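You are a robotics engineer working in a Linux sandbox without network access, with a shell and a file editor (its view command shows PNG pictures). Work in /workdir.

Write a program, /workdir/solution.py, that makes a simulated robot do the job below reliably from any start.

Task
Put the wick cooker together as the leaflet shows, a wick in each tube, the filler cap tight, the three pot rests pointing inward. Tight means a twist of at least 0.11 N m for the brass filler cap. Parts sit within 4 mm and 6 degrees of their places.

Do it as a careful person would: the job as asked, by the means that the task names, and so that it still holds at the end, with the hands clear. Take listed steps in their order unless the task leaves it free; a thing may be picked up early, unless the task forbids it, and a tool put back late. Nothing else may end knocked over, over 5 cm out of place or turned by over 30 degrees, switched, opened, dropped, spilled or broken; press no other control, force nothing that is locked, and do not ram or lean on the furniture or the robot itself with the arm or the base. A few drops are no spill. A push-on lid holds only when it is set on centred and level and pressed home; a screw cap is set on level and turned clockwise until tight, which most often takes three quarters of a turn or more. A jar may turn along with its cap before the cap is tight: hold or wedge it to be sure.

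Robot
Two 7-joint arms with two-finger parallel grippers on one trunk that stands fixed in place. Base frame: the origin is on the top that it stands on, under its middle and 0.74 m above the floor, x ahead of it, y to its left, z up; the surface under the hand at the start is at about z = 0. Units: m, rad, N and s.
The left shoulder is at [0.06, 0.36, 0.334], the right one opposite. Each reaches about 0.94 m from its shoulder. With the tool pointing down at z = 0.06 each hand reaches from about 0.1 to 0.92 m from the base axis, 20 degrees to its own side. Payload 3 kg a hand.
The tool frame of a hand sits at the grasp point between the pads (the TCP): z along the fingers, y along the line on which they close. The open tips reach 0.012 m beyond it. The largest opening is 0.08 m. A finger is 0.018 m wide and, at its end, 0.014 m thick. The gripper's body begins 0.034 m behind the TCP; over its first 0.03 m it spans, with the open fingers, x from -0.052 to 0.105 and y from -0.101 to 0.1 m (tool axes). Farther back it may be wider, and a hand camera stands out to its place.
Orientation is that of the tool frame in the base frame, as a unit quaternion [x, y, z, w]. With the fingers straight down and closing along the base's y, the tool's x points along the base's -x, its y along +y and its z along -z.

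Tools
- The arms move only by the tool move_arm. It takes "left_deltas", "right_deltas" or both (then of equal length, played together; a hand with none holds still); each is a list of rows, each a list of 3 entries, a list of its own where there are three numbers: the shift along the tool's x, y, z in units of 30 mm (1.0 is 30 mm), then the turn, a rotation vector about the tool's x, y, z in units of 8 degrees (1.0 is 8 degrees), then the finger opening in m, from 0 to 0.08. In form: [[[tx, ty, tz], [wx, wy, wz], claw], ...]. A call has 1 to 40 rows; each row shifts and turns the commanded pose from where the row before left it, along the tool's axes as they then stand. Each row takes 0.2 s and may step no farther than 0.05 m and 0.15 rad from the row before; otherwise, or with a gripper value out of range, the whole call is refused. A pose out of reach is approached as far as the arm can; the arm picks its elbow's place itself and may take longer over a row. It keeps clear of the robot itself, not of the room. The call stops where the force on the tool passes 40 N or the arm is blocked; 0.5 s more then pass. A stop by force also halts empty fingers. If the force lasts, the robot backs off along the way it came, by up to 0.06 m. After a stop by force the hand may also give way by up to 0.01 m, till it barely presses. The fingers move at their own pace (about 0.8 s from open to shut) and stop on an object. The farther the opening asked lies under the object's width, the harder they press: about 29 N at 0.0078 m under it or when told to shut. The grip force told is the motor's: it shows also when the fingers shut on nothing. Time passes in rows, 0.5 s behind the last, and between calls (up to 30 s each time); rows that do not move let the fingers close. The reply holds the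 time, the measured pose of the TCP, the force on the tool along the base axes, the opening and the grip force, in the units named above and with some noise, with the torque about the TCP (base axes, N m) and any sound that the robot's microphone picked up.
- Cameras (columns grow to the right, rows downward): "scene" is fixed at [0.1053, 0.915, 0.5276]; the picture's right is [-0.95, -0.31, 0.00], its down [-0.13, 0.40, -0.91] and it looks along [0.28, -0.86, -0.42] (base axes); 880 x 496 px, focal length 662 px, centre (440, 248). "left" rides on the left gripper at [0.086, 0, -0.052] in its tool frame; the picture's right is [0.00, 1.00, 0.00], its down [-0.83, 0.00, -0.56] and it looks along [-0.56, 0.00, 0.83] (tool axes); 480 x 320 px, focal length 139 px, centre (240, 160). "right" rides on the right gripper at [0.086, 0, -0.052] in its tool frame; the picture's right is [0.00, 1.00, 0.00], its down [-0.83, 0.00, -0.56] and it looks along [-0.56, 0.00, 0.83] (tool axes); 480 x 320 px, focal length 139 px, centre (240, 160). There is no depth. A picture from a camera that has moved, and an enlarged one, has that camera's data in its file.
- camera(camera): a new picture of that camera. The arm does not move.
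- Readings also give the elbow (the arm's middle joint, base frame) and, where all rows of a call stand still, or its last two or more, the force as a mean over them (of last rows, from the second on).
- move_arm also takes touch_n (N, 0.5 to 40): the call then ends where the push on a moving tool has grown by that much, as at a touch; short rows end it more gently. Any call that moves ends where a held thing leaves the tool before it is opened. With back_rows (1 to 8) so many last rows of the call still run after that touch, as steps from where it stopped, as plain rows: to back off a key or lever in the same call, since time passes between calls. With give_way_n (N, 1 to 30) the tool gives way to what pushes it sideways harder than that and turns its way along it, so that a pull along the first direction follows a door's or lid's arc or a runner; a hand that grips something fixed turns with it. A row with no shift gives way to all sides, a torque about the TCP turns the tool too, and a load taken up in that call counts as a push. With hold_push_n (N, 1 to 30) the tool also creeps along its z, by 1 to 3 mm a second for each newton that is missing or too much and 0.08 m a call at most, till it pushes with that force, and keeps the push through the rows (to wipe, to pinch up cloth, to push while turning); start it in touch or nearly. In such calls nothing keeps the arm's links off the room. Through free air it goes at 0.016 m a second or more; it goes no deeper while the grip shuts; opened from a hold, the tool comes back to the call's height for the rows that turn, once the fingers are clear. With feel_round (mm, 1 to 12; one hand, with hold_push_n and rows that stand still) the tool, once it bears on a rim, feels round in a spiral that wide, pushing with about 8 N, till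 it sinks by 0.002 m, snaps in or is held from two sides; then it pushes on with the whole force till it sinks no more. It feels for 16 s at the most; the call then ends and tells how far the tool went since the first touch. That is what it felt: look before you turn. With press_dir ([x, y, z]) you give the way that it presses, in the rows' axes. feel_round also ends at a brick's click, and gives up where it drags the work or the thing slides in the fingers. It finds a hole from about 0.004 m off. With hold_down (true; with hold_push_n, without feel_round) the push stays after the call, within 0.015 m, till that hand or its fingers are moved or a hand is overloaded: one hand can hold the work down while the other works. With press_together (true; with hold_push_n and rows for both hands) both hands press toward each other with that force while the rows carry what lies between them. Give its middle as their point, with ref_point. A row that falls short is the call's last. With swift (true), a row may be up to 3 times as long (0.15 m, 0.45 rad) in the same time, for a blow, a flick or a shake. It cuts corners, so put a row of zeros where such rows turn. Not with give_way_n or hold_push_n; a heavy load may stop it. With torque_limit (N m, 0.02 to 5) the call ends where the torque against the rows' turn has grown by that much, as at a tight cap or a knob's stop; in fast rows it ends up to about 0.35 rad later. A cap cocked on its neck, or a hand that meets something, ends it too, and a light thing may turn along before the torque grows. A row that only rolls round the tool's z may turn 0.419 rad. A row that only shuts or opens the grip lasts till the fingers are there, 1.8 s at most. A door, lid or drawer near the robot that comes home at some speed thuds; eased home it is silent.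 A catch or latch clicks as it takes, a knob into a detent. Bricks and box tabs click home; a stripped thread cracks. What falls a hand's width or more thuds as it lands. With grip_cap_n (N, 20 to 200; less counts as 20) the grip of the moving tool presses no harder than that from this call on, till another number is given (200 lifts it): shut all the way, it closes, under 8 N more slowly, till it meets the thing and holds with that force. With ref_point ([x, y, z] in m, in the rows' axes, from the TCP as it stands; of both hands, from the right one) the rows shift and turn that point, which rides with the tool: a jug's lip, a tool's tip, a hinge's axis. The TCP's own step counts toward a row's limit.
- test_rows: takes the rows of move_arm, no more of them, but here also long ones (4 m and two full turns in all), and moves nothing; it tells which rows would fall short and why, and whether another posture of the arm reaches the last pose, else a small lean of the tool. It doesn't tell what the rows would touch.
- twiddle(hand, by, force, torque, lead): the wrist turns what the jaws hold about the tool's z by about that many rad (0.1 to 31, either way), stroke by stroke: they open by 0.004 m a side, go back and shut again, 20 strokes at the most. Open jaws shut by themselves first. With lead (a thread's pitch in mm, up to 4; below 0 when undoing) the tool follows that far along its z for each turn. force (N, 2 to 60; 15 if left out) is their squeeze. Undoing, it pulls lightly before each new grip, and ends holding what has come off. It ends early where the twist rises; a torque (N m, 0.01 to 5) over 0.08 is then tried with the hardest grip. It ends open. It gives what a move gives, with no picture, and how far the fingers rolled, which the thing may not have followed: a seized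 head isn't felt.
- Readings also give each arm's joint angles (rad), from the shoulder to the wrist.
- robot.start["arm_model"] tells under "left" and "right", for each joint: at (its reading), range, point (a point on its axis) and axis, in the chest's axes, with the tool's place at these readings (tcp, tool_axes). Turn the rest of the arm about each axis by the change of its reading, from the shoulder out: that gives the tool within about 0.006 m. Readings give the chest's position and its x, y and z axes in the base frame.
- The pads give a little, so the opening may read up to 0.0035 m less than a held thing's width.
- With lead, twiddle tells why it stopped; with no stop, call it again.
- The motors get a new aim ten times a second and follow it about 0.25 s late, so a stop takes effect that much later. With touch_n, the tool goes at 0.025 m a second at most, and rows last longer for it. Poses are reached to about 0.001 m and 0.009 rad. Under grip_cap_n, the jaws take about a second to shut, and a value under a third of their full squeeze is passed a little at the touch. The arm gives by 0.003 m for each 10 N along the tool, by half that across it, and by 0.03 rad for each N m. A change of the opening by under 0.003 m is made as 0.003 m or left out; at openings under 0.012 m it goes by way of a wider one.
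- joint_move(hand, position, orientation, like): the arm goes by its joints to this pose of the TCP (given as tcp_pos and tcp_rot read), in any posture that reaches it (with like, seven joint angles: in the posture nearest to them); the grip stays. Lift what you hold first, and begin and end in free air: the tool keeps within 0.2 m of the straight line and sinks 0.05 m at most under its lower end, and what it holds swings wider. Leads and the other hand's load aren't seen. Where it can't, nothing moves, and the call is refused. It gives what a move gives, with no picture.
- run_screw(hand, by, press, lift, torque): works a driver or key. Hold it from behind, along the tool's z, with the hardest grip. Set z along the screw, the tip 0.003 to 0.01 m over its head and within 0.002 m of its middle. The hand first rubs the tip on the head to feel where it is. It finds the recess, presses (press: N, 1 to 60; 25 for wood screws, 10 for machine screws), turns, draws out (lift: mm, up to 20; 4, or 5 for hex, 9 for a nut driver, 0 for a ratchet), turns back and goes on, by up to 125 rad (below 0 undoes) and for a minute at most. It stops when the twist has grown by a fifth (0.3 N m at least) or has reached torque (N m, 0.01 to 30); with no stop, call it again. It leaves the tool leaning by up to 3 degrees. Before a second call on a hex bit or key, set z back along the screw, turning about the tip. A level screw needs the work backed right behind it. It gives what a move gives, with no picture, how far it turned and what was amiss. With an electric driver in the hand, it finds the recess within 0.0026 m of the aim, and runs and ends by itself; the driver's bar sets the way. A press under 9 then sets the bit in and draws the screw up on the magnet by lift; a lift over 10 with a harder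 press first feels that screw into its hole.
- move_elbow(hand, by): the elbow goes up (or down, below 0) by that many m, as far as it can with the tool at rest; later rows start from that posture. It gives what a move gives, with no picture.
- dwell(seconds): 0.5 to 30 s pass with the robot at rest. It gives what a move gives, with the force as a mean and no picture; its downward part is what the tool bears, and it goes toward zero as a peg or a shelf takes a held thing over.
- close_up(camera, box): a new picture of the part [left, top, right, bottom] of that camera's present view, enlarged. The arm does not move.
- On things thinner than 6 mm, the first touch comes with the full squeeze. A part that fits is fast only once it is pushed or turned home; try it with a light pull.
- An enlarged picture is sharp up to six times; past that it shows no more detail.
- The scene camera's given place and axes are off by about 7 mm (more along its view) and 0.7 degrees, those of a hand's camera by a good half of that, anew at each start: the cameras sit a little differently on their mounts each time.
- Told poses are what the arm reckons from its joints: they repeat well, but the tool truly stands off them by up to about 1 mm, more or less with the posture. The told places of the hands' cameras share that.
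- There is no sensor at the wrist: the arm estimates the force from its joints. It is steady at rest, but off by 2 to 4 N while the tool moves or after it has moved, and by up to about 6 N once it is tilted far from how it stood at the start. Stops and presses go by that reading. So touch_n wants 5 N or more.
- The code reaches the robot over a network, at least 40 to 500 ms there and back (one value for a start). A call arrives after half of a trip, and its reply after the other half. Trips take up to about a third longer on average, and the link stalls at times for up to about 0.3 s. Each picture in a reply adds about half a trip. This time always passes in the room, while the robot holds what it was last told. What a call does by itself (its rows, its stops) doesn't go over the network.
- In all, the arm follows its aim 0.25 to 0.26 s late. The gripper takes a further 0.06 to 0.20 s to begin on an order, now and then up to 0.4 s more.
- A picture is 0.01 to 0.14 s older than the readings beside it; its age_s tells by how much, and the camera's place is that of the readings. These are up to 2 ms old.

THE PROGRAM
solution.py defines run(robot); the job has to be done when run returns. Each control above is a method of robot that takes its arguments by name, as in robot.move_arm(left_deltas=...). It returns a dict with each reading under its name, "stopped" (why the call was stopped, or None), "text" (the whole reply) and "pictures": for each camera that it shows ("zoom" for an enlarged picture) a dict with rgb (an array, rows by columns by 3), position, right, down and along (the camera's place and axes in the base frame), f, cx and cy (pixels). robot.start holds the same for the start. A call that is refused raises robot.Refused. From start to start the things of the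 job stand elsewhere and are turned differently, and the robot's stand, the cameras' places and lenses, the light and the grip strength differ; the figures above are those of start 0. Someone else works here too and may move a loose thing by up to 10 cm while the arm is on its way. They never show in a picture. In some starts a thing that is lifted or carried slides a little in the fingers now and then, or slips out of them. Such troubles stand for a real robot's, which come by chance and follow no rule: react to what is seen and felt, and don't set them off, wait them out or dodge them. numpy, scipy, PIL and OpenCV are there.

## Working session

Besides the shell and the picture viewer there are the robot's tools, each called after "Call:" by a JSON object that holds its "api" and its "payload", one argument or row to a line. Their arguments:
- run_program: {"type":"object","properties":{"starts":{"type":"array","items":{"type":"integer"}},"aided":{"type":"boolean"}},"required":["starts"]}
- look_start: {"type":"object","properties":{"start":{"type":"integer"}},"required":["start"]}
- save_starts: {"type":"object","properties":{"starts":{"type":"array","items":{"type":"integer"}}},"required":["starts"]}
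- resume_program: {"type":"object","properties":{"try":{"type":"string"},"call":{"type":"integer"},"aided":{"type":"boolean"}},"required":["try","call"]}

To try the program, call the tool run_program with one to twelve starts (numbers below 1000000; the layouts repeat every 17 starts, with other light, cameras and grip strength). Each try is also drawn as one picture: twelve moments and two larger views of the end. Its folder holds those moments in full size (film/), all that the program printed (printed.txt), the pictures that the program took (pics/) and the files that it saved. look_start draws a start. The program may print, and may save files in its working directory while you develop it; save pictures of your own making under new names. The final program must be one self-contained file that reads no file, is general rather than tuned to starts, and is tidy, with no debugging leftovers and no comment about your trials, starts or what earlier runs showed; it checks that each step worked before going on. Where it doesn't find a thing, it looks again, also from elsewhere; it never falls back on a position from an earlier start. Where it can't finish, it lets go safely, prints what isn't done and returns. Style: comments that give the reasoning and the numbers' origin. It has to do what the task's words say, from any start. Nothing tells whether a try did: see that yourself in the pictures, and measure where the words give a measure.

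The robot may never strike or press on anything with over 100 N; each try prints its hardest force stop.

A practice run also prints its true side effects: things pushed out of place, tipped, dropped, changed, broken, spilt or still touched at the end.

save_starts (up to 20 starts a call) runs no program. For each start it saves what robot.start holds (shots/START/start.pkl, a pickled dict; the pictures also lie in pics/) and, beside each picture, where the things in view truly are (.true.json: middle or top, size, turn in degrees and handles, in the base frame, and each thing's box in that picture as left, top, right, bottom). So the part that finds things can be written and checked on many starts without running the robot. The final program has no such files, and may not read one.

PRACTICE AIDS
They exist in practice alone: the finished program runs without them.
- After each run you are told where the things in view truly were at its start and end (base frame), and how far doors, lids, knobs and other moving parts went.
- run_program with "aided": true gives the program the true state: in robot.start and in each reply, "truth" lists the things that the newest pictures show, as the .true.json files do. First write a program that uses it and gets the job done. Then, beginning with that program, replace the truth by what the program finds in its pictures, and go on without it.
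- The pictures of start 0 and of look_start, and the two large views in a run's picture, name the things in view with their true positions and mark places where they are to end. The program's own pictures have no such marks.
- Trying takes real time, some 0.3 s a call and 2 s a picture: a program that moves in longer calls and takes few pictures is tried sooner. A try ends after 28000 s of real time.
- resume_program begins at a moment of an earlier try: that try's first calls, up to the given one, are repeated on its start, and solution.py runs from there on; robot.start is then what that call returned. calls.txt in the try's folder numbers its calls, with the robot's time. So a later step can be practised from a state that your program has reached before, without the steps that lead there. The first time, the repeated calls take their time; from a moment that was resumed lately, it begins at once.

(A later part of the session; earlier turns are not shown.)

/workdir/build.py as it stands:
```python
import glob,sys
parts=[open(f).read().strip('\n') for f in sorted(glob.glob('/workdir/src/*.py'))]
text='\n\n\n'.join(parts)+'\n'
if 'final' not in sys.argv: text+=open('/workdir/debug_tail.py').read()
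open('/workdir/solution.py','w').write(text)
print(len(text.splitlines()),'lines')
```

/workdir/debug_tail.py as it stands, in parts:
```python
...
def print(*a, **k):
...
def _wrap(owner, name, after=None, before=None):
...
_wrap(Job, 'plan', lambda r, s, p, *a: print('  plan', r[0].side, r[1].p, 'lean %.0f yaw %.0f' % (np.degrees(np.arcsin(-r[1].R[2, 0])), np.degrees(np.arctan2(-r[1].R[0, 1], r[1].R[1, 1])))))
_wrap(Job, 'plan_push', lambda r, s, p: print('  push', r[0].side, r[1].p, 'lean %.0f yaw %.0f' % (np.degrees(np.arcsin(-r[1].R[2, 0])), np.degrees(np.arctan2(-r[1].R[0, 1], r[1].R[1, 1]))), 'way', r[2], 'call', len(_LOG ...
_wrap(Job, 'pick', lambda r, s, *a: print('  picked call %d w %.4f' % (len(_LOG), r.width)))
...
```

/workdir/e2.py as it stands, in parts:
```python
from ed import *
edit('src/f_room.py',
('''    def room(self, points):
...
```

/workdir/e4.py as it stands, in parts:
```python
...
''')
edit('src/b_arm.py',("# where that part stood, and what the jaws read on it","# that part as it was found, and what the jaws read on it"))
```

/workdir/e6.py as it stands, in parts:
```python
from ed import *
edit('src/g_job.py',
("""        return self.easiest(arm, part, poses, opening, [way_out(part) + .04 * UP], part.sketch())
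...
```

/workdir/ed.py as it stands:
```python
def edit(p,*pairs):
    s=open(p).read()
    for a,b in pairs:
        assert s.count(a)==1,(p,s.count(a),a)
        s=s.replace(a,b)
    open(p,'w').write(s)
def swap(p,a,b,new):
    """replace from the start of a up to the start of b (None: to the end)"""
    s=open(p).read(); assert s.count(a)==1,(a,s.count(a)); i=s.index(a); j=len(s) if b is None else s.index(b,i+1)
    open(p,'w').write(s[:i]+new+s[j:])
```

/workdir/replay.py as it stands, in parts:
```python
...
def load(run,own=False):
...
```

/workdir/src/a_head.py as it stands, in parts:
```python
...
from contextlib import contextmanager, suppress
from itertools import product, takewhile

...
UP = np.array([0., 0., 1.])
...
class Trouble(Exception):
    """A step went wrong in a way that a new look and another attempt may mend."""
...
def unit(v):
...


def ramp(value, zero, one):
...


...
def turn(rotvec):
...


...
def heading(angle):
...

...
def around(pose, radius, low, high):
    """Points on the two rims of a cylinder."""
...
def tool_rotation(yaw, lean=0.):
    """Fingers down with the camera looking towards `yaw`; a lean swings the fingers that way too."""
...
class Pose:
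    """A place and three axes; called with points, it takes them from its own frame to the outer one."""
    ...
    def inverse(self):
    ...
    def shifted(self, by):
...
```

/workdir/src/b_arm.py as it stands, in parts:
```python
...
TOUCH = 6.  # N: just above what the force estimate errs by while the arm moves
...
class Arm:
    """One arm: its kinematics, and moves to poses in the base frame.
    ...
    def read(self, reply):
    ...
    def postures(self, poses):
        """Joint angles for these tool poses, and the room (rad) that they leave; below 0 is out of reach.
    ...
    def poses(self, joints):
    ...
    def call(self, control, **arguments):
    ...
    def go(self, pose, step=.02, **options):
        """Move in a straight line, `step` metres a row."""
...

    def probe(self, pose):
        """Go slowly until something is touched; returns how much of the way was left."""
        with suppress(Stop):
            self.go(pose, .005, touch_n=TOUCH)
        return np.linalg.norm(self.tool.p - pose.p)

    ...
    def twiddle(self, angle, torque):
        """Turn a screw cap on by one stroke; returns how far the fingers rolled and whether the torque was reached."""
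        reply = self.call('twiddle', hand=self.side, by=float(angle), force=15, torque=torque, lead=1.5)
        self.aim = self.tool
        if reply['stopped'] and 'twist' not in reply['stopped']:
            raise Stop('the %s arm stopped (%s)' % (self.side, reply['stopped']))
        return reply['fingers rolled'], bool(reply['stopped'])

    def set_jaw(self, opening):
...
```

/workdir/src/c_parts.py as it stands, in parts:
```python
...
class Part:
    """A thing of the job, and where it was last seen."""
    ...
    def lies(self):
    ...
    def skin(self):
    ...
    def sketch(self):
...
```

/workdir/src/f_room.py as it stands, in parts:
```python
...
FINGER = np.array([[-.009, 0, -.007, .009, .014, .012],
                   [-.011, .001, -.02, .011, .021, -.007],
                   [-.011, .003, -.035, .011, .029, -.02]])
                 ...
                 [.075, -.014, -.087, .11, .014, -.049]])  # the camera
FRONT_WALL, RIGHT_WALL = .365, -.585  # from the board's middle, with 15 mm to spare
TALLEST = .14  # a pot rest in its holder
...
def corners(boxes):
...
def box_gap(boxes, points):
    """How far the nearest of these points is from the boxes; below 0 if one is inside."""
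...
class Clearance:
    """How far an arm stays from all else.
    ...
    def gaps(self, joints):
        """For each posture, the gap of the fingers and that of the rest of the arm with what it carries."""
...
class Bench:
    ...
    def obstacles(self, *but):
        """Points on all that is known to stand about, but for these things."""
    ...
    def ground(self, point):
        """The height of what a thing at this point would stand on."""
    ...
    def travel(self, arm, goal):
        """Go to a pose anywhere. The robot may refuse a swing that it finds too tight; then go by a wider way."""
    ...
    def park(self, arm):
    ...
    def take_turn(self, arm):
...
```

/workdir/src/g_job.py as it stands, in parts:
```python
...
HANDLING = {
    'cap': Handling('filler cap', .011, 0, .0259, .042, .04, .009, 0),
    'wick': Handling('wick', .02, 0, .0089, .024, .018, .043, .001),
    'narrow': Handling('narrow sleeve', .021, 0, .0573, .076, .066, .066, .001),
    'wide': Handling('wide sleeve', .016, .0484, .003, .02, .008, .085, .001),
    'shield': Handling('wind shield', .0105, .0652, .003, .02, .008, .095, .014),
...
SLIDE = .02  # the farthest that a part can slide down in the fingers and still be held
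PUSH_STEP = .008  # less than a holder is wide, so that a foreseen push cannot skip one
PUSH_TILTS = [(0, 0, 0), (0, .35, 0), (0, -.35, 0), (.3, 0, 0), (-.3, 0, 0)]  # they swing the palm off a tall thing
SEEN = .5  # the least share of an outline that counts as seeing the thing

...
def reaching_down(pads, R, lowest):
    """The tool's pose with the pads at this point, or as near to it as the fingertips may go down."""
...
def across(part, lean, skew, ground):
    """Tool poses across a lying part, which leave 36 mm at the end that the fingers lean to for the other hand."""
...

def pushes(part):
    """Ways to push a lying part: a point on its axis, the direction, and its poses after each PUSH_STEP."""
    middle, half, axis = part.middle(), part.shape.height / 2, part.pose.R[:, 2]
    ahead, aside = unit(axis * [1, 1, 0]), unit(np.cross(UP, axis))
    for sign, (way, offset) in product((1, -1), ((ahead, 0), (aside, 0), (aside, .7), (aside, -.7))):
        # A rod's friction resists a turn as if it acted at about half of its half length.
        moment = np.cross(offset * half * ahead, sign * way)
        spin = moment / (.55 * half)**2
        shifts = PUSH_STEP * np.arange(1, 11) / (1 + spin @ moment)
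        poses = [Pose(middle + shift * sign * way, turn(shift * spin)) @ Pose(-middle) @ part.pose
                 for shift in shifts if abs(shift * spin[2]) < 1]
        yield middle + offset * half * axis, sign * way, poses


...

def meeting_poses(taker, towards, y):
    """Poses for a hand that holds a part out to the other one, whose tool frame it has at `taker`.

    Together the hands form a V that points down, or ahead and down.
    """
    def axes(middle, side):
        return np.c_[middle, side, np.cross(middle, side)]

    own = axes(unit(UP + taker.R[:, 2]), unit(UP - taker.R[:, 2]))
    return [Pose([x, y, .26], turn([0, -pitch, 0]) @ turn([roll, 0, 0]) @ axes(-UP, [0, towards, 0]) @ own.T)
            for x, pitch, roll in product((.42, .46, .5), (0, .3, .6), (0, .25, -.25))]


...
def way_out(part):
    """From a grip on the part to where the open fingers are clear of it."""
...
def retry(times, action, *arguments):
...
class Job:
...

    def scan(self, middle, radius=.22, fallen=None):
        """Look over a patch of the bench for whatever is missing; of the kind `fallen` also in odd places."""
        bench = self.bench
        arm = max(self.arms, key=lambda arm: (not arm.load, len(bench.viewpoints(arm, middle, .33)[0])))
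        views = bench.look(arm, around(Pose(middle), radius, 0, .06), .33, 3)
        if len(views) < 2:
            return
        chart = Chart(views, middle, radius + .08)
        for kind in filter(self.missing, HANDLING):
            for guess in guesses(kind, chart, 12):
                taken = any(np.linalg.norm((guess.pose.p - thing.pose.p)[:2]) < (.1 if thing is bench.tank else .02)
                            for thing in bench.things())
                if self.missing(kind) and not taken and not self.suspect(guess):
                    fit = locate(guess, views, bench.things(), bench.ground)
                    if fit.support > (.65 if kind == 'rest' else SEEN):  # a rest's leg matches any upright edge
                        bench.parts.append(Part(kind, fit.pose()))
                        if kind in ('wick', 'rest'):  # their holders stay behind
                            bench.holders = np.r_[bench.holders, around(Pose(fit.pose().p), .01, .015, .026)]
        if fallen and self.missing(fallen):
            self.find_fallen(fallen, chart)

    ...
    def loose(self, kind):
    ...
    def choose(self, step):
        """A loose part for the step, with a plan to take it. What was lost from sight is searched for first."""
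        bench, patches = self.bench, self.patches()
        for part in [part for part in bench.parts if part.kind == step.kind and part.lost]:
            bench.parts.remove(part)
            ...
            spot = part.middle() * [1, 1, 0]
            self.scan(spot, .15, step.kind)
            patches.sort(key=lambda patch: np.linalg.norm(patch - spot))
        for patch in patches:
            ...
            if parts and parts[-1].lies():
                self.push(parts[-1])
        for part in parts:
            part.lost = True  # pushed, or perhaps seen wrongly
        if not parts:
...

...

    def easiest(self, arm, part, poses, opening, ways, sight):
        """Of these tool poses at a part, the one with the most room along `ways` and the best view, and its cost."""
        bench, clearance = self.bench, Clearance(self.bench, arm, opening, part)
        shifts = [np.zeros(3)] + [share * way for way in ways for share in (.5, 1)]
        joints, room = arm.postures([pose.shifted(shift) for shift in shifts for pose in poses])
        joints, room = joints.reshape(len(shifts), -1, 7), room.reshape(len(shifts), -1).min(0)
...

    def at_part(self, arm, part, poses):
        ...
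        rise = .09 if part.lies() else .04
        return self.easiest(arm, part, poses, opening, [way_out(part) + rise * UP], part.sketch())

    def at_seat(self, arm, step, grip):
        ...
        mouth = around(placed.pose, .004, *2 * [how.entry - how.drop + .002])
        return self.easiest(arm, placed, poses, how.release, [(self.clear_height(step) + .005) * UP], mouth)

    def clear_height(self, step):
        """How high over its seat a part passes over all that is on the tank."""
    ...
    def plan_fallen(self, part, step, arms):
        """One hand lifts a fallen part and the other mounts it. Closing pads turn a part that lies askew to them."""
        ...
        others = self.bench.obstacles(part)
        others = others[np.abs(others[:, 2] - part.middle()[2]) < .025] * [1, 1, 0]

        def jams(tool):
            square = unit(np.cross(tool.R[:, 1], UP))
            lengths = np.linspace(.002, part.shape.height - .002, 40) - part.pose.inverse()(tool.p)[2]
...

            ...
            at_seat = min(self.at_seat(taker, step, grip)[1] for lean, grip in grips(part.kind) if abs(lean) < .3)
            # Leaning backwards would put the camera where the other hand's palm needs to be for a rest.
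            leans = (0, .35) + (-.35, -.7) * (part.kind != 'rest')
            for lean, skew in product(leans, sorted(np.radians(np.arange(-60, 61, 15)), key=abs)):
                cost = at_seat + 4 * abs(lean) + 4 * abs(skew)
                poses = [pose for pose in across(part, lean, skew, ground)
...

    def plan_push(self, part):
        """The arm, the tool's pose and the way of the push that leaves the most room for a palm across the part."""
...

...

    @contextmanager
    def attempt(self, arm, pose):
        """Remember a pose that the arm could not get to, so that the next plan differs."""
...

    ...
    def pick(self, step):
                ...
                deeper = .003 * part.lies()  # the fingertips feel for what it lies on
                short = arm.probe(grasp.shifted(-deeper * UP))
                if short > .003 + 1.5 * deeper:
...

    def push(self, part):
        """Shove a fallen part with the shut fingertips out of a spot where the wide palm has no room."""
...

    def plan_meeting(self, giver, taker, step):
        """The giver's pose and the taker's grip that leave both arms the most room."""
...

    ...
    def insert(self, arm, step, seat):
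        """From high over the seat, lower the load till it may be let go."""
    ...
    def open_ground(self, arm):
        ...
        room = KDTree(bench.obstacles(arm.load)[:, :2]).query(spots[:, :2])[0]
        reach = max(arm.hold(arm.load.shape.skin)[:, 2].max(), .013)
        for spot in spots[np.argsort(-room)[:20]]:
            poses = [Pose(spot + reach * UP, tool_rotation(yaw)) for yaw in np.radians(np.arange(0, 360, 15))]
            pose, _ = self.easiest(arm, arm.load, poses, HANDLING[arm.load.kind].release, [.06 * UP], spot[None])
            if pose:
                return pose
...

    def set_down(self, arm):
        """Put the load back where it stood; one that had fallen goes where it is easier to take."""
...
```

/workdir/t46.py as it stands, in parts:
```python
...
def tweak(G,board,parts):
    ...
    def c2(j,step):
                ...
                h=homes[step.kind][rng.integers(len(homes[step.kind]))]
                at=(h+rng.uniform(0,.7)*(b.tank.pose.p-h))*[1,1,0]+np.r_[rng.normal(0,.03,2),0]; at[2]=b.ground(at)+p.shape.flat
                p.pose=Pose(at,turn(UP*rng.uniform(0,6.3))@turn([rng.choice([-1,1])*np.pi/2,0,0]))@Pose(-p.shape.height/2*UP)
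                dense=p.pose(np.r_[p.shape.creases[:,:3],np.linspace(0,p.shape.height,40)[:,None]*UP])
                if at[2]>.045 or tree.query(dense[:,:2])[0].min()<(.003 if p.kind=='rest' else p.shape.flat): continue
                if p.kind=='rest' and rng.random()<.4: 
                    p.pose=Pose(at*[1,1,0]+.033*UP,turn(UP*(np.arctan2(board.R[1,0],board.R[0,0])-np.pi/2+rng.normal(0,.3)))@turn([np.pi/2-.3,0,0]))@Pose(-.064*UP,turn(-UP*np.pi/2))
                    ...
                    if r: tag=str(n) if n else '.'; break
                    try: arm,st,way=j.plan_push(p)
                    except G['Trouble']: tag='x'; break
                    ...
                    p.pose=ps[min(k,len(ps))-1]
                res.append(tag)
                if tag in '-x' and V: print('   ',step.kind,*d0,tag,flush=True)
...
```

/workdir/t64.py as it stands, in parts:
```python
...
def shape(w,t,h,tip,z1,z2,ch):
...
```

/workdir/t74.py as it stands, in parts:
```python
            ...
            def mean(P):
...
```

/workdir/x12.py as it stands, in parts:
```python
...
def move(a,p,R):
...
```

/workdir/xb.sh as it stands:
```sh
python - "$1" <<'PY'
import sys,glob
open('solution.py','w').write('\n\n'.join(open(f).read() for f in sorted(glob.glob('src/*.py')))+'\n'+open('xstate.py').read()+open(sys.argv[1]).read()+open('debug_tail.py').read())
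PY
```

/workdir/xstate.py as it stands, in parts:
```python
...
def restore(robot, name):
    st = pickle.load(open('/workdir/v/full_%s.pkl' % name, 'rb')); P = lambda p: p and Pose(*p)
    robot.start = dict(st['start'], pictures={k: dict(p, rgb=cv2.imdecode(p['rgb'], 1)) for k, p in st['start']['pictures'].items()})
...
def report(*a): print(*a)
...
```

```bash
cd /workdir; cat > /tmp/e.py <<'EOF'
import sys; sys.path.insert(0,'/workdir')
from ed import *
p='src/g_job.py'
edit('src/b_arm.py',
('''        """Turn a screw cap on by one stroke; returns how far the fingers rolled and whether the torque was reached."""
        reply = self.call('twiddle', hand=self.side, by=float(angle), force=15, torque=torque, lead=1.5)
''','''        """Turn a screw cap on by one stroke; returns how far the fingers rolled and whether the torque was reached."""
        # With much less squeeze than this, the pads may slide round tight brass without the twist being felt.
        reply = self.call('twiddle', hand=self.side, by=float(angle), force=35, torque=torque, lead=1.5)
'''))
swap(p,"PUSH_STEP = ","SEEN = .5",'''SHOVE_STEP = .008  # less than a holder is wide, so that a foreseen shove cannot skip one
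''')
swap(p,"def pushes(part):","def meeting_poses(",'''def tilted(tilts):
    """The tool's axes for all headings. Tilts swing the palm off a tall thing."""
    return [tool_rotation(yaw) @ turn(tilt) for tilt in tilts for yaw in np.radians(np.arange(0, 360, 15))]


def pushes(part, ground):
    """Ways to push a round part from behind: tool poses to begin at, and each stroke with where it leaves the part."""
    middle, half, axis = part.middle(), part.shape.height / 2, part.pose.R[:, 2]
    ahead, aside = unit(axis * [1, 1, 0]), unit(np.cross(UP, axis))
    for sign, (way, offset) in product((1, -1), ((ahead, 0), (aside, 0), (aside, .7), (aside, -.7))):
        point, way, tools = middle + offset * half * axis, sign * way, []
        for R in tilted([(0, 0, 0), (0, .35, 0), (0, -.35, 0), (.3, 0, 0), (-.3, 0, 0)]):
            tools.append(reaching_down(point, R, ground(point) + .0015))
            while box_gap(FINGER, tools[-1].inverse()(part.skin())) < .004:
                tools[-1] = tools[-1].shifted(-.002 * way)
        # A rod's friction resists a turn as if it acted at about half of its half length.
        moment = np.cross(offset * half * ahead, way)
        spin = moment / (.55 * half)**2
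        share = 1 / (1 + spin @ moment)
        yield tools, [[((length + .004) * way, Pose(middle + share * length * way, turn(share * length * spin))
                        @ Pose(-middle) @ part.pose)
                       for length in SHOVE_STEP * np.arange(1, 11) if abs(share * length * spin[2]) < 1]]


def drags(part):
    """The same for a flat part. Under a light press it clings to the rubber fingertips and follows them any way."""
    points = part.pose(np.linspace(.01, part.shape.height - .01, 4)[:, None] * UP) + part.shape.flat * UP
    tools = []
    for point, R in product(points, tilted([(0, lean, 0) for lean in (0, .35, -.35, .7, -.7)])):
        tips = corners(FINGER) @ R.T
        tools.append(Pose(point - tips[tips[:, 2] < tips[:, 2].min() + .001].mean(0), R))
    ways = heading(np.arctan2(part.pose.R[1, 2], part.pose.R[0, 2]) + np.radians(np.arange(0, 360, 15)))
    yield tools, [[(length * way, part.pose.shifted(length * way)) for length in SHOVE_STEP * np.arange(1, 21)]
                  for way in ways]


''')
edit(p,
('''    def easiest(self, arm, part, poses, opening, ways, sight):
        """Of these tool poses at a part, the one with the most room along `ways` and the best view, and its cost."""
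        bench, clearance = self.bench, Clearance(self.bench, arm, opening, part)
        shifts = [np.zeros(3)] + [share * way for way in ways for share in (.5, 1)]
''','''    def easiest(self, arm, part, poses, opening, shifts, sight):
        """Of these tool poses at a part, the one with the most room at all `shifts` and the best view, and its cost."""
        bench, clearance = self.bench, Clearance(self.bench, arm, opening, part)
'''),
("opening, [way_out(part) + rise * UP], part.sketch())","opening, np.linspace(0, way_out(part) + rise * UP, 3), part.sketch())"),
('''        return self.easiest(arm, placed, poses, how.release, [(self.clear_height(step) + .005) * UP], mouth)
''','''        shifts = np.linspace(0, (self.clear_height(step) + .005) * UP, 3)
        return self.easiest(arm, placed, poses, how.release, shifts, mouth)
'''),
('''            pose, _ = self.easiest(arm, arm.load, poses, HANDLING[arm.load.kind].release, [.06 * UP], spot[None])
''','''            pose, _ = self.easiest(arm, arm.load, poses, opening, np.linspace(0, .06 * UP, 3), spot[None])
'''),
('''        reach = max(arm.hold(arm.load.shape.skin)[:, 2].max(), .013)
''','''        reach, opening = max(arm.hold(arm.load.shape.skin)[:, 2].max(), .013), HANDLING[arm.load.kind].release
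'''),
('''    def scan(self, middle, radius=.22, fallen=None):''','''    def scan(self, middle, radius=.22, fallen=None, subject=None):'''),
("around(Pose(middle), radius, 0, .06), .33, 3)","around(Pose(middle), radius, 0, .06), .33, 3, subject)"),
("            self.scan(spot, .15, step.kind)\n","            self.scan(spot, .15, step.kind, part if part.lies() else None)\n"),
("                self.push(parts[-1])\n","                self.shove(parts[-1])\n"),
("# pushed, or perhaps seen wrongly","# shoved, or perhaps seen wrongly"),
)
swap(p,"    def plan_push(self, part):","    @contextmanager",'''    def plan_shove(self, part):
        """The arm, the tool's pose, the stroke and the part's new pose that leave the most room for a grip on it."""
        bench = self.bench
        feet = [around(Pose(arm.pivots[0] * [1, 1, 0]), .1, .03, .06) for arm in self.arms]
        others = KDTree(np.vstack([bench.obstacles(part)] + feet))
        nearest = min(others.query(part.skin())[0].min() - .001, .006)

        def free(move):
            moved = Part(part.kind, move[1])
            level = bench.ground(moved.middle()) == bench.ground(part.middle())
            return level and others.query(moved.skin())[0].min() > nearest

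        def crowding(pose):
            hands = np.array([tool(UNDERSIDE) for tool in across(Part(part.kind, pose), 0, 0, bench.ground)])
            return ramp(np.minimum(others.query(hands)[0], bench.room(hands)), .035, 0).mean(1).min()

        options = []
        for tools, courses in drags(part) if part.kind == 'rest' else pushes(part, bench.ground):
            # Some luck takes part, so that a shove that does not help is not repeated for ever.
            moves = [(20 * crowding(pose) + luck, stroke, pose) for course in courses for luck in [self.dice.random()]
                     for stroke, pose in list(takewhile(free, course))[:0:-2]]
            for arm in self.arms if moves else ():
                joints, room = arm.postures(tools)
                clear = (room > .05) & (Clearance(bench, arm, 0, part).gaps(joints).min(1) > 0)
                options += [(*move, arm, list(compress(tools, clear))) for move in moves if clear.any()]
        best, least = None, np.inf
        for cost, stroke, pose, arm, tools in sorted(options, key=lambda option: option[0]):
            if cost + 2 < least:
                shifts = np.r_[np.linspace(stroke, 0, 8), np.linspace(.04 * UP, .12 * UP, 3)]
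                tool, at_part = self.easiest(arm, part, tools, 0, shifts, part.sketch())
                if cost + at_part < least:
                    best, least = (arm, tool, stroke, pose), cost + at_part
        if not best:
            raise Trouble('there is no room to shift the %s' % HANDLING[part.kind].name)
        return best

''')
swap(p,"    def push(self, part):","    def plan_meeting(",'''    def shove(self, part):
        """Shift a fallen part with the shut fingertips out of a spot where the wide palm has no room."""
        arm, start, stroke, pose = self.plan_shove(part)
        self.bench.take_turn(arm)
        arm.set_jaw(0)
        with self.attempt(arm, start):
            self.bench.travel(arm, start.shifted(.05 * UP))
        if part.kind == 'rest':
            if arm.probe(start.shifted(-.01 * UP)) < .025:
                arm.go(arm.aim.shifted(-.002 * UP))  # the arm's give makes that about 7 N more
                arm.probe(arm.aim.shifted(stroke), 2 * TOUCH)
        elif arm.probe(start) < .002:
            arm.probe(start.shifted(stroke))
        part.pose = pose if np.linalg.norm((arm.tool.p - start.p - stroke)[:2]) < .02 else part.pose
        arm.go(arm.aim.shifted(.06 * UP - .002 * unit(stroke)), .008)

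''')
edit('src/b_arm.py',('''    def probe(self, pose):''','''    def probe(self, pose, force=TOUCH):'''),("self.go(pose, .005, touch_n=TOUCH)","self.go(pose, .005, touch_n=force)"))
edit('src/a_head.py',("from itertools import product, takewhile","from itertools import compress, product, takewhile"))
edit('src/f_room.py',("FRONT_WALL, RIGHT_WALL =","""UNDERSIDE = np.r_[np.linspace([0, -.1, -.045], [0, .1, -.045], 21), np.linspace([.03, 0, -.07], [.1, 0, -.06], 8)]
FRONT_WALL, RIGHT_WALL ="""))
edit('debug_tail.py',("_wrap(Job, 'plan_push', lambda r, s, p: print('  push', r[0].side, r[1].p,","_wrap(Job, 'plan_shove', lambda r, s, p: print('  shove', p.middle(), r[0].side, r[1].p,"))
EOF
python /tmp/e.py; awk 'length>120 {print FILENAME": "FNR}' src/*.py
cat > t82.py <<'EOF'
"""offline: shove + grasp plans from a saved state"""
import sys,time,numpy as np,t24
G=t24.lib(); exec(open('xstate.py').read(),G); np.set_printoptions(precision=3)
class Rb: pass
job=G['restore'](Rb(),sys.argv[1]); part=job.loose('rest')[0]; step=job.steps[-1]
for n in range(5):
    t=time.time(); r=job.plan_fallen(part,step,job.arms); print('grasp',r and (r[0].side,r[1].p),'%.0fs'%(time.time()-t),flush=True)
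    if r: break
    t=time.time(); arm,tool,stroke,pose=job.plan_shove(part); print('shove',arm.side,tool.p,tool.R[:,2],stroke,'%.0fs'%(time.time()-t),flush=True); part.pose=pose
EOF
export OMP_NUM_THREADS=1 OPENBLAS_NUM_THREADS=1; python t82.py 054_44_455
```

```text
grasp None 1s
shove left [0.475 0.094 0.027] [-0.343  0.    -0.939] [-0.013  0.159  0.   ] 4s
grasp ('right', array([0.468, 0.228, 0.021])) 2s
```

```bash
cd /workdir; python - <<'EOF'
from ed import *
swap('t46.py',"                    try: arm,st,way=j.plan_push(p)","                res.append(tag)",'''                    try: p.pose=j.plan_shove(p)[3]
                    except G['Trouble']: tag='x'; break
''')
edit('t46.py',("at=(h+rng.uniform(0,.7)*(b.tank.pose.p-h))*[1,1,0]+np.r_[rng.normal(0,.03,2),0];","at=(h+rng.uniform(0,.7)*(b.tank.pose.p-h))*[1,1,0]+np.r_[rng.normal(0,.03,2),0] if rng.random()<.65 else b.tank.pose.p*[1,1,0]+rng.uniform(.11,.16)*G['heading'](rng.uniform(0,6.3));"),
("if at[2]>.045 or tree","if at[2]>.045 or b.room(dense+.004*UP).min()<0 or tree"),("rng.random()<.4: ","rng.random()<.2: "))
EOF
head -12 fake.py | cut -c1-150; python build.py; export OMP_NUM_THREADS=1 OPENBLAS_NUM_THREADS=1; (timeout 560 python t46.py rest v 10 4 > v/o1.txt 2>&1 & timeout 560 python t46.py rest v 12 1 > v/o2.txt 2>&1; wait); cat v/o1.txt v/o2.txt | grep -v "^twiddle\|^The cooker\|calls" | cut -c1-150
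```

```text
"""kinematic dry run of the planner with truth in place of pictures"""
import sys,json,glob,pickle,time,numpy as np,data
NAME={'cap':'filler cap','spreader':'spreader','wick':'cotton wick','rest':'pot rest','narrow':'narrow','wide':'wide','shield':'shield','tank':'tank'}
def world(s):
    T={}
    for f in glob.glob(f'/workdir/shots/{s}/pics/*.true.json'):
        d=json.load(open(f))
        for t in (d if isinstance(d,list) else d.get('things',d)): T[(t['name'],tuple(t.get('centre',[])))]=t
    T=list(T.values())
    if s in data.STARTS: T+=[t for t in data.load(s)[1] if not any(t['name']==u['name'] for u in T)]
    return T
def dry(s,verbose=False,tweak=None):
2088 lines
10 rest ..11..1.1.112.1111...1.1 132s
4 rest .12.1.1...1.1111.11...21 103s
12 rest 11...23..1..111.11.111.. 120s
1 rest .1111.1.11..11111.21.1.. 107s
```

```bash
cd /workdir; cat > x83.py <<'EOF'
def run(robot):
    job = restore(robot, '054_44_455')
    try: retry(12, job.mount, job.steps[-1]); print('DONE')
    except Trouble as t: print('FAILED', t)
    for arm in job.arms: job.bench.park(arm)
EOF
sh xb.sh x83.py; cat x40.py; cat xd.py
```

```text
# practice: let go of parts on the way, to have fallen ones to recover; grip some too high, as if they had slid
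_KINDS = KINDS
_rng = np.random.default_rng(SEED)
_steps = leaflet_steps
_swing, _drop = Arm.swing_to, {'due': False}
def _swing_to(arm, pose, joints):
    if arm.load and _drop['due']:
        _drop['due'] = False
        j = arm.joints + _rng.uniform(.05, SHARE) * (joints - arm.joints)
        _swing(arm, arm.poses(j[None])[0], j)
        if arm.load.kind != 'rest': arm.go(Pose(arm.aim.p, turn(.4 * heading(_rng.uniform(0, 6.3))) @ arm.aim.R))
        print('DROP', arm.load.kind, arm.tool.p)
        arm.set_jaw(min(arm.grip + .012, .08)); arm.set_jaw(0)
    _swing(arm, pose, joints)
Arm.swing_to = _swing_to
_loose = Job.loose
Job.loose = lambda s, kind: [p for p in _loose(s, kind) if p.lies()] or _loose(s, kind)
def run(robot):
    job = Job(robot)
    job.get_ready()
    todo, steps = list(_KINDS), []
    for s in job.steps:
        if s.kind in todo: todo.remove(s.kind); steps.append(s)
    for n, step in enumerate(steps):
        _drop['due'] = n in DROPS
        try: retry(4, job.mount, step)
        except Trouble as t:
            print('FAILED', step.kind, t)
            for arm in job.arms:
                if arm.load: job.set_down(arm)
    for arm in job.arms: job.bench.park(arm)
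"""python xd.py kinds drops share seed [force]: drop practice build"""
import sys,glob
k,d,sh,seed=sys.argv[1:5]
x=open('x40.py').read().replace('= KINDS','= %r'%k.split(',')).replace('DROPS','(%s,)'%d).replace('SHARE',sh).replace('SEED',seed).replace('retry(4','retry(6')
if 'force' in sys.argv: x+=open('x41.py').read()
open('solution.py','w').write('\n\n'.join(open(f).read() for f in sorted(glob.glob('src/*.py')))+'\n'+x+open('debug_tail.py').read())
```

Call:
{"api": "resume_program", "payload": {
  "try": "054_start44",
  "call": 455,
  "aided": true
}}

```text
start 44: the program ran to its end; ended at 994 s after 76 calls; force stops 1, the hardest at 40 N; side effects: none; picture: runs/057_start44/film.png
truly, at the start (base frame, m): green fuel tank middle [0.362, 0.018, 0.062], turned -90.0 degrees; cotton wick middle [0.252, -0.152, 0.041], turned -90.0 degrees; cotton wick middle [0.252, -0.2, 0.041], turned -90.0 degrees; cotton wick middle [0.252, -0.248, 0.041], turned -90.0 degrees; cotton wick middle [0.302, -0.152, 0.041], turned -90.0 degrees; cotton wick middle [0.302, -0.2, 0.041], turned -90.0 degrees; cotton wick middle [0.302, -0.248, 0.041], turned -90.0 degrees; narrow burner sleeve middle [0.232, 0.338, 0.051], turned -7.0 degrees; wide burner sleeve middle [0.095, 0.124, 0.043], turned -91.0 degrees; wind shield middle [0.413, 0.272, 0.054], turned -113.0 degrees; flame spreader middle [0.262, -0.354, 0.018], turned -107.0 degrees; iron pot rest middle [0.438, -0.147, 0.072], turned 0.0 degrees; iron pot rest middle [0.439, -0.197, 0.072], turned 0.0 degrees; iron pot rest middle [0.439, -0.247, 0.072], turned 0.0 degrees; brass filler cap middle [0.515, -0.338, 0.013], turned 168.0 degrees; leaflet middle [0.633, 0.055, 0.133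], turned -90.0 degrees
truly, at the end (base frame, m): green fuel tank middle [0.362, 0.019, 0.062], turned -90.0 degrees; cotton wick middle [0.395, 0.038, 0.106], turned -149.0 degrees; cotton wick middle [0.33, 0.0, 0.106], turned -119.0 degrees; cotton wick middle [0.395, 0.0, 0.106], turned 121.0 degrees; cotton wick middle [0.362, 0.057, 0.106], turned -14.0 degrees; narrow burner sleeve middle [0.362, 0.02, 0.116], turned 68.0 degrees; wide burner sleeve middle [0.364, 0.019, 0.116], turned -103.0 degrees; wind shield middle [0.361, 0.017, 0.109], turned -144.0 degrees; flame spreader middle [0.361, 0.02, 0.163], turned -166.0 degrees; iron pot rest middle [0.328, -0.039, 0.127], turned -119.0 degrees; iron pot rest middle [0.329, 0.076, 0.127], turned 120.0 degrees; iron pot rest middle [0.429, 0.019, 0.127], turned 0.0 degrees; brass filler cap middle [0.275, 0.019, 0.074], turned 167.0 degrees
#12 Trying again: no pot rest was found within reach.
#75 DONE
#77 calls 77 t 994 cpu 36
```

```bash
cd /workdir; grep -v "fit #" runs/057_start44/debug.txt | cut -c1-170; python lg2.py 057:44 4 12 | cut -c1-200
```

```text
  mount right [-3.9 1.2 -4.4] [ 0.27 -0.34  0.11]
  mount left [1.4 1.4 3.4] [ 0.1   0.47 -0.28]
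== rest  call 2 t 846 cpu 0
  shove [0.4841 0.0404 0.0097] left [0.4752 0.0942 0.0265] lean -20 yaw -0 way [-0.0134  0.1594  0.    ] call 2
   STOP 8 move_arm stopped in row 13 (left hand): the force on the tool passed its limit at 40 N (the readings are from after the stop); the commanded pose is now the mea
Trying again: no pot rest was found within reach.
== rest  call 12 t 878 cpu 5
  scan [0.4706 0.1998 0.    ]
  plan right [0.4736 0.1622 0.0205] lean 0 yaw 36
  plan right [0.4711 0.1737 0.0205] lean -0 yaw 35
   STOP 31 move_arm stopped in row 9 (right hand): the force on the tool changed by as much as was asked; the commanded pose now lies on the row's line, as far along as t
  picked call 36 w 0.0113
  handed over call 50 w 0.0051
DONE
calls 77 t 994 cpu 36
4 move_ l 1 {} [0.3234 0.2165 0.8041] z [-0.003 -0.003 -1.   ] F [1.1, 1.0, 1.9] w 0.0 
5 joint l 0 {} [0.5197 0.0809 0.5184] z [-0.189 -0.01  -0.982] F [0.4, 1.9, 1.8] w 0.0 
6 joint l 0 {} [0.4756 0.0937 0.1601] z [-0.344  0.003 -0.939] F [1.3, 2.0, 1.4] w 0.0 
7 move_ l 19 {'touch_n': 10.0} [0.475  0.0949 0.0764] z [-0.344  0.001 -0.939] F [0.8, 2.6, 0.8] w 0.0 
8 move_ l 14 {'touch_n': 6.0} [0.4745 0.0946 0.0276] z [-0.343 -0.001 -0.939] F [0.6, 1.9, -0.1] w 0.0 stopped in row 13 (left hand): the force on the tool passed 
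9 move_ l 1 {} [0.4747 0.0947 0.0276] z [-0.343 -0.001 -0.939] F [-1.0, 2.6, 4.4] w 0.0 
10 move_ l 34 {'touch_n': 12.0} [0.4603 0.2552 0.0268] z [-0.343 -0.001 -0.939] F [0.5, 1.0, 1.5] w 0.0 
11 move_ l 10 {} [0.4608 0.2532 0.0869] z [-0.344 -0.001 -0.939] F [0.1, 1.9, -0.1] w 0.0 
12 move_ l 5 {} [0.4607 0.2529 0.1307] z [-0.343 -0.001 -0.939] F [-0.6, 2.5, 0.2] w 0.0 
```

```bash
cd /workdir; python lg2.py 057:44 13 52 rest | grep -v "move_\|joint" | cut -c1-230 | head -12
```

```text
14 close_up [('n pot rest', [0.328, -0.039, 0.127], 2, -119.0), ('n pot rest', [0.49, 0.147, 0.011], 90, -175.0), ('n pot rest', [0.429, 0.018, 0.127], 1, 0.0)]
16 close_up [('n pot rest', [0.328, -0.039, 0.127], 2, -119.0), ('n pot rest', [0.49, 0.147, 0.011], 90, -175.0), ('n pot rest', [0.429, 0.018, 0.127], 1, 0.0)]
18 close_up [('n pot rest', [0.328, -0.039, 0.127], 2, -119.0), ('n pot rest', [0.49, 0.147, 0.011], 90, -175.0), ('n pot rest', [0.429, 0.018, 0.127], 1, 0.0)]
23 close_up [('n pot rest', [0.328, -0.039, 0.127], 2, -119.0), ('n pot rest', [0.49, 0.147, 0.011], 90, -175.0), ('n pot rest', [0.429, 0.018, 0.127], 1, 0.0)]
25 close_up [('n pot rest', [0.328, -0.039, 0.127], 2, -119.0), ('n pot rest', [0.49, 0.147, 0.011], 90, -175.0), ('n pot rest', [0.429, 0.018, 0.127], 1, 0.0)]
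29 close_up [('n pot rest', [0.328, -0.039, 0.127], 2, -119.0), ('n pot rest', [0.49, 0.147, 0.011], 90, -175.0), ('n pot rest', [0.429, 0.018, 0.127], 1, 0.0)]
33 close_up [('n pot rest', [0.328, -0.039, 0.127], 2, -119.0), ('n pot rest', [0.49, 0.147, 0.011], 90, -175.0), ('n pot rest', [0.429, 0.018, 0.127], 1, 0.0)]
36 camera [('n pot rest', [0.328, -0.039, 0.127], 2, -119.0), ('n pot rest', [0.463, 0.147, 0.051], 90, 125.0), ('n pot rest', [0.429, 0.019, 0.127], 1, 0.0)]
43 camera [('n pot rest', [0.328, -0.039, 0.127], 2, -119.0), ('n pot rest', [0.517, 0.189, 0.236], 45, -180.0), ('n pot rest', [0.429, 0.019, 0.127], 1, 0.0)]
44 close_up [('n pot rest', [0.328, -0.039, 0.127], 2, -119.0), ('n pot rest', [0.517, 0.189, 0.236], 45, -180.0), ('n pot rest', [0.429, 0.019, 0.127], 1, 0.0)]
```

View /workdir/v/m.png

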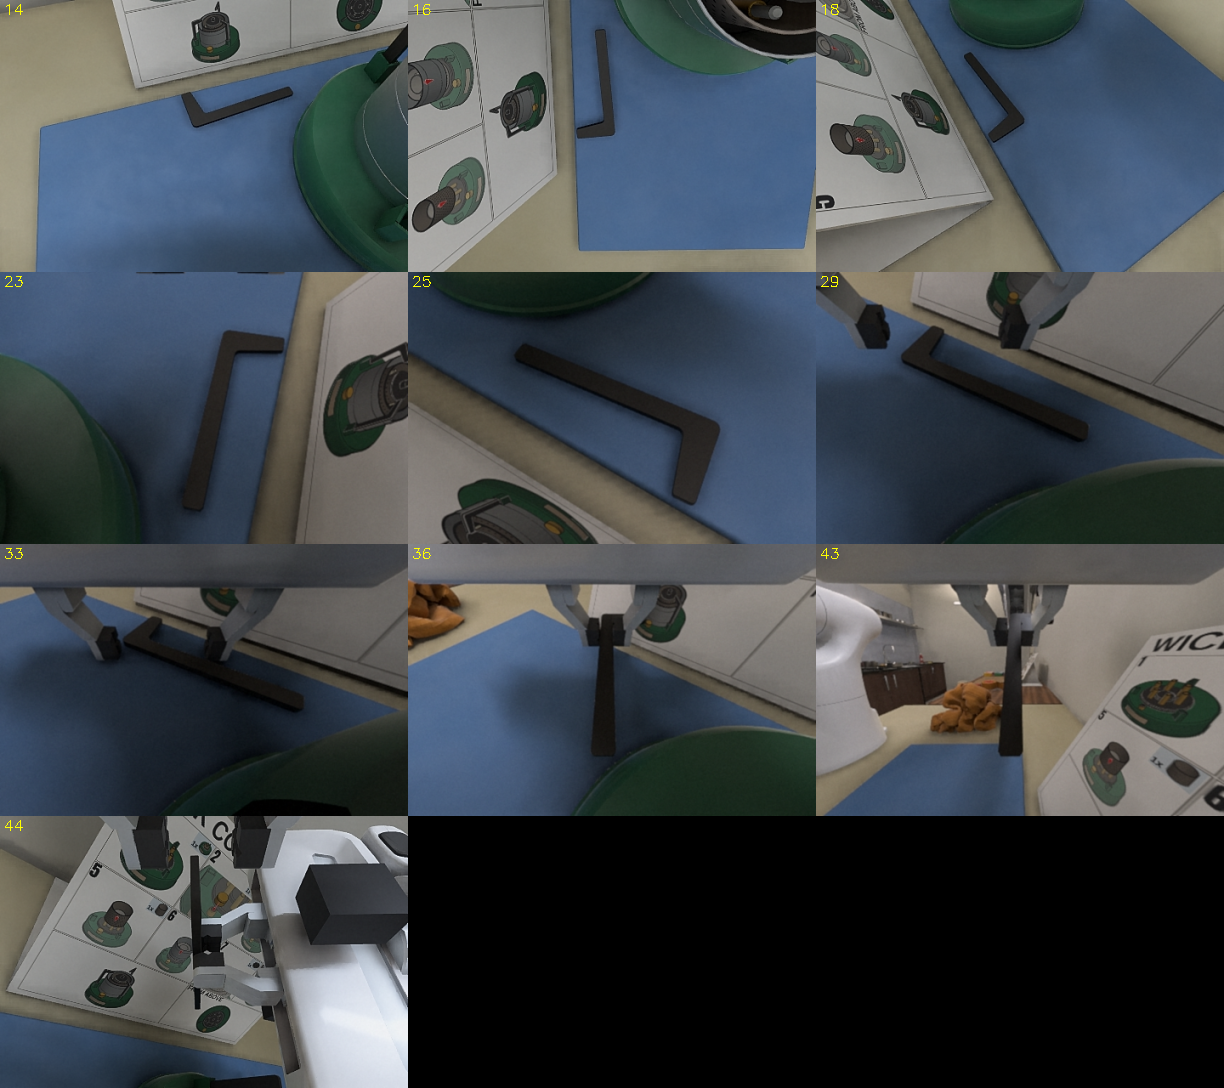

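```bash
cd /workdir; cat > /tmp/e.py <<'EOF'
import sys; sys.path.insert(0,'/workdir')
from ed import *
p='src/g_job.py'
edit('src/b_arm.py',('''    def probe(self, pose, force=TOUCH):''','''    def probe(self, pose, step=.005, force=TOUCH):'''),("self.go(pose, .005, touch_n=force)","self.go(pose, step, touch_n=force)"))
edit(p,
('''            if arm.probe(start.shifted(-.01 * UP)) < .025:
                arm.go(arm.aim.shifted(-.002 * UP))  # the arm's give makes that about 7 N more
                arm.probe(arm.aim.shifted(stroke), 2 * TOUCH)
''','''            if arm.probe(start.shifted(-.01 * UP), .002) < .025:  # iron on a board gives no way, hence slowly
                arm.go(arm.aim.shifted(-.003 * UP))  # the arm's give makes that a press of about 10 N
                arm.probe(arm.aim.shifted(stroke), force=2 * TOUCH)
'''),
("short = arm.probe(grasp.shifted(-deeper * UP))","short = arm.probe(grasp.shifted(-deeper * UP), .005 - deeper)"),
('''            # Leaning backwards would put the camera where the other hand's palm needs to be for a rest.
            leans = (0, .35) + (-.35, -.7) * (part.kind != 'rest')
            for lean, skew in product(leans, sorted(np.radians(np.arange(-60, 61, 15)), key=abs)):
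''','''            for lean, skew in product(leans, sorted(np.radians(np.arange(-widest, widest + 1, 15)), key=abs)):
'''),
('''        def jams(tool):
''','''        # For a rest, leaning backwards would put the camera where the other hand's palm needs to be, and a
        # wide turn would sweep its long leg through much.
        leans, widest = ((0, .35), 30) if part.kind == 'rest' else ((0, .35, -.35, -.7), 60)

        def jams(tool):
'''),
('''        others = others[np.abs(others[:, 2] - part.middle()[2]) < .025] * [1, 1, 0]

''','''        others = others[np.abs(others[:, 2] - part.middle()[2]) < .025] * [1, 1, 0]
'''))
EOF
python /tmp/e.py; awk 'length>120 {print FILENAME": "FNR}' src/*.py; python build.py
for s in 41 42 45 46; do echo $s $(grep "== rest" runs/054_start$s/debug.txt | head -1) $(grep -c REFUSED runs/054_start$s/debug.txt); done
```

```text
2089 lines
41 == rest call 400 t 958 cpu 67 0
42 == rest call 349 t 660 cpu 80 0
45 == rest call 354 t 677 cpu 78 0
46 == rest call 376 t 784 cpu 77 0
```

```bash
cd /workdir; export OMP_NUM_THREADS=1 OPENBLAS_NUM_THREADS=1; ( (python t81.py 054:42 348; python t81.py 054:45 353; python t81.py 054:46 375;  python t81.py 054:41 399) > v/o1.txt 2>&1 & timeout 500 python t46.py rest v 10 12 6 > v/o2.txt 2>&1; wait); cat v/o1.txt v/o2.txt | grep -v "^twiddle\|^The cooker\|calls" | cut -c1-150
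cat > x84.py <<'EOF'
_rng = np.random.default_rng(SEED)
_swing, _drop = Arm.swing_to, {'due': False}
def _swing_to(arm, pose, joints):
    if arm.load and _drop['due']:
        _drop['due'] = False
        j = arm.joints + _rng.uniform(.1, .8) * (joints - arm.joints)
        _swing(arm, arm.poses(j[None])[0], j)
        report('DROP', arm.load.kind, arm.tool.p)
        arm.set_jaw(min(arm.grip + .012, .08)); arm.set_jaw(0)
    _swing(arm, pose, joints)
Arm.swing_to = _swing_to
_loose = Job.loose
Job.loose = lambda s, kind: [p for p in _loose(s, kind) if p.lies()] or _loose(s, kind)
def run(robot):
    job = restore(robot, 'STATE')
    for step in [s for s in job.steps if not s.done][:COUNT]:
        _drop['due'] = True
        try: retry(8, job.mount, step); print('DONE')
        except Trouble as t:
            print('FAILED', step.kind, t)
            for arm in job.arms:
                if arm.load: job.set_down(arm)
    for arm in job.arms: job.bench.park(arm)
EOF
cat > xr.sh <<'EOF'
# sh xr.sh STATE SEED COUNT : drop practice from a saved state
sed "s/STATE/$1/; s/SEED/$2/; s/COUNT/$3/" x84.py > /tmp/x.py; sh xb.sh /tmp/x.py
EOF
sh xr.sh 054_42_348 1 3
```

```text
saved 348
done
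saved 353
done
saved 375
done
saved 399
done
10 rest ..11..1.1.112.1111..11.1 117s
    rest [0.041 0.102 0.01 ] [ 1.   -0.07  0.  ] -
12 rest 11...23..1.1111111.1-1.. 135s
6 rest 11....211...1..1....111. 75s
```

Call:
{"api": "resume_program", "payload": {
  "try": "054_start42",
  "call": 348,
  "aided": true
}}

```text
start 42: the program ran to its end; ended at 2563 s after 489 calls; force stops 0; side effects: none; picture: runs/058_start42/film.png
truly, at the start (base frame, m): green fuel tank middle [0.362, 0.018, 0.062], turned -90.0 degrees; cotton wick middle [0.252, -0.152, 0.041], turned -90.0 degrees; cotton wick middle [0.252, -0.2, 0.041], turned -90.0 degrees; cotton wick middle [0.252, -0.248, 0.041], turned -90.0 degrees; cotton wick middle [0.302, -0.152, 0.041], turned -90.0 degrees; cotton wick middle [0.302, -0.2, 0.041], turned -90.0 degrees; cotton wick middle [0.302, -0.248, 0.041], turned -90.0 degrees; narrow burner sleeve middle [0.325, 0.364, 0.051], turned 81.0 degrees; wide burner sleeve middle [0.226, 0.201, 0.051], turned -170.0 degrees; wind shield middle [0.432, 0.228, 0.054], turned -90.0 degrees; flame spreader middle [0.266, -0.335, 0.021], turned -110.0 degrees; iron pot rest middle [0.438, -0.147, 0.072], turned 0.0 degrees; iron pot rest middle [0.438, -0.197, 0.072], turned 0.0 degrees; iron pot rest middle [0.438, -0.247, 0.072], turned 0.0 degrees; brass filler cap middle [0.479, -0.282, 0.016], turned 122.0 degrees; leaflet middle [0.622, 0.018, 0.133], turned -90.0 degrees
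truly, at the end (base frame, m): green fuel tank middle [0.362, 0.018, 0.062], turned -90.0 degrees; cotton wick middle [0.329, 0.038, 0.106], turned -105.0 degrees; cotton wick middle [0.362, 0.056, 0.106], turned 150.0 degrees; narrow burner sleeve middle [0.362, 0.018, 0.116], turned 141.0 degrees; wide burner sleeve middle [0.36, 0.019, 0.116], turned -170.0 degrees; wind shield middle [0.362, 0.019, 0.109], turned -90.0 degrees; flame spreader middle [0.363, 0.019, 0.163], turned 160.0 degrees; iron pot rest middle [0.333, -0.152, 0.011], turned 72.0 degrees; iron pot rest middle [0.329, -0.039, 0.127], turned -120.0 degrees; iron pot rest middle [0.422, -0.172, 0.011], turned 124.0 degrees; brass filler cap middle [0.275, 0.018, 0.074], turned -43.0 degrees
#17 DROP rest [ 0.3951 -0.0968  0.2976]
#19 Trying again: a part slipped out of the right hand.
#53 DONE
#65 DROP rest [ 0.4651 -0.0453  0.3133]
#67 Trying again: a part slipped out of the right hand.
#80 Trying again: no pot rest was found within reach.
#94 Trying again: no pot rest was found within reach.
#108 Trying again: no pot rest was found within reach.
#124 Trying again: no pot rest was found within reach.
#140 Trying again: no pot rest was found within reach.
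#160 Trying again: no pot rest was found within reach.
#181 FAILED rest no pot rest was found within reach
#223 Trying again: the pot rest is not where it was.
#262 Trying again: the pot rest is not where it was.
#318 Trying again: no pot rest was found within reach.
#343 Trying again: the fingers met something on the way to the pot rest.
#364 Trying again: the jaws read 0.0000 m on the pot rest.
#413 Trying again: the pot rest is not where it was.
#477 Trying again: the pot rest is not where it was.
#488 FAILED rest the pot rest is not where it was
#490 calls 490 t 2563 cpu 1290
```

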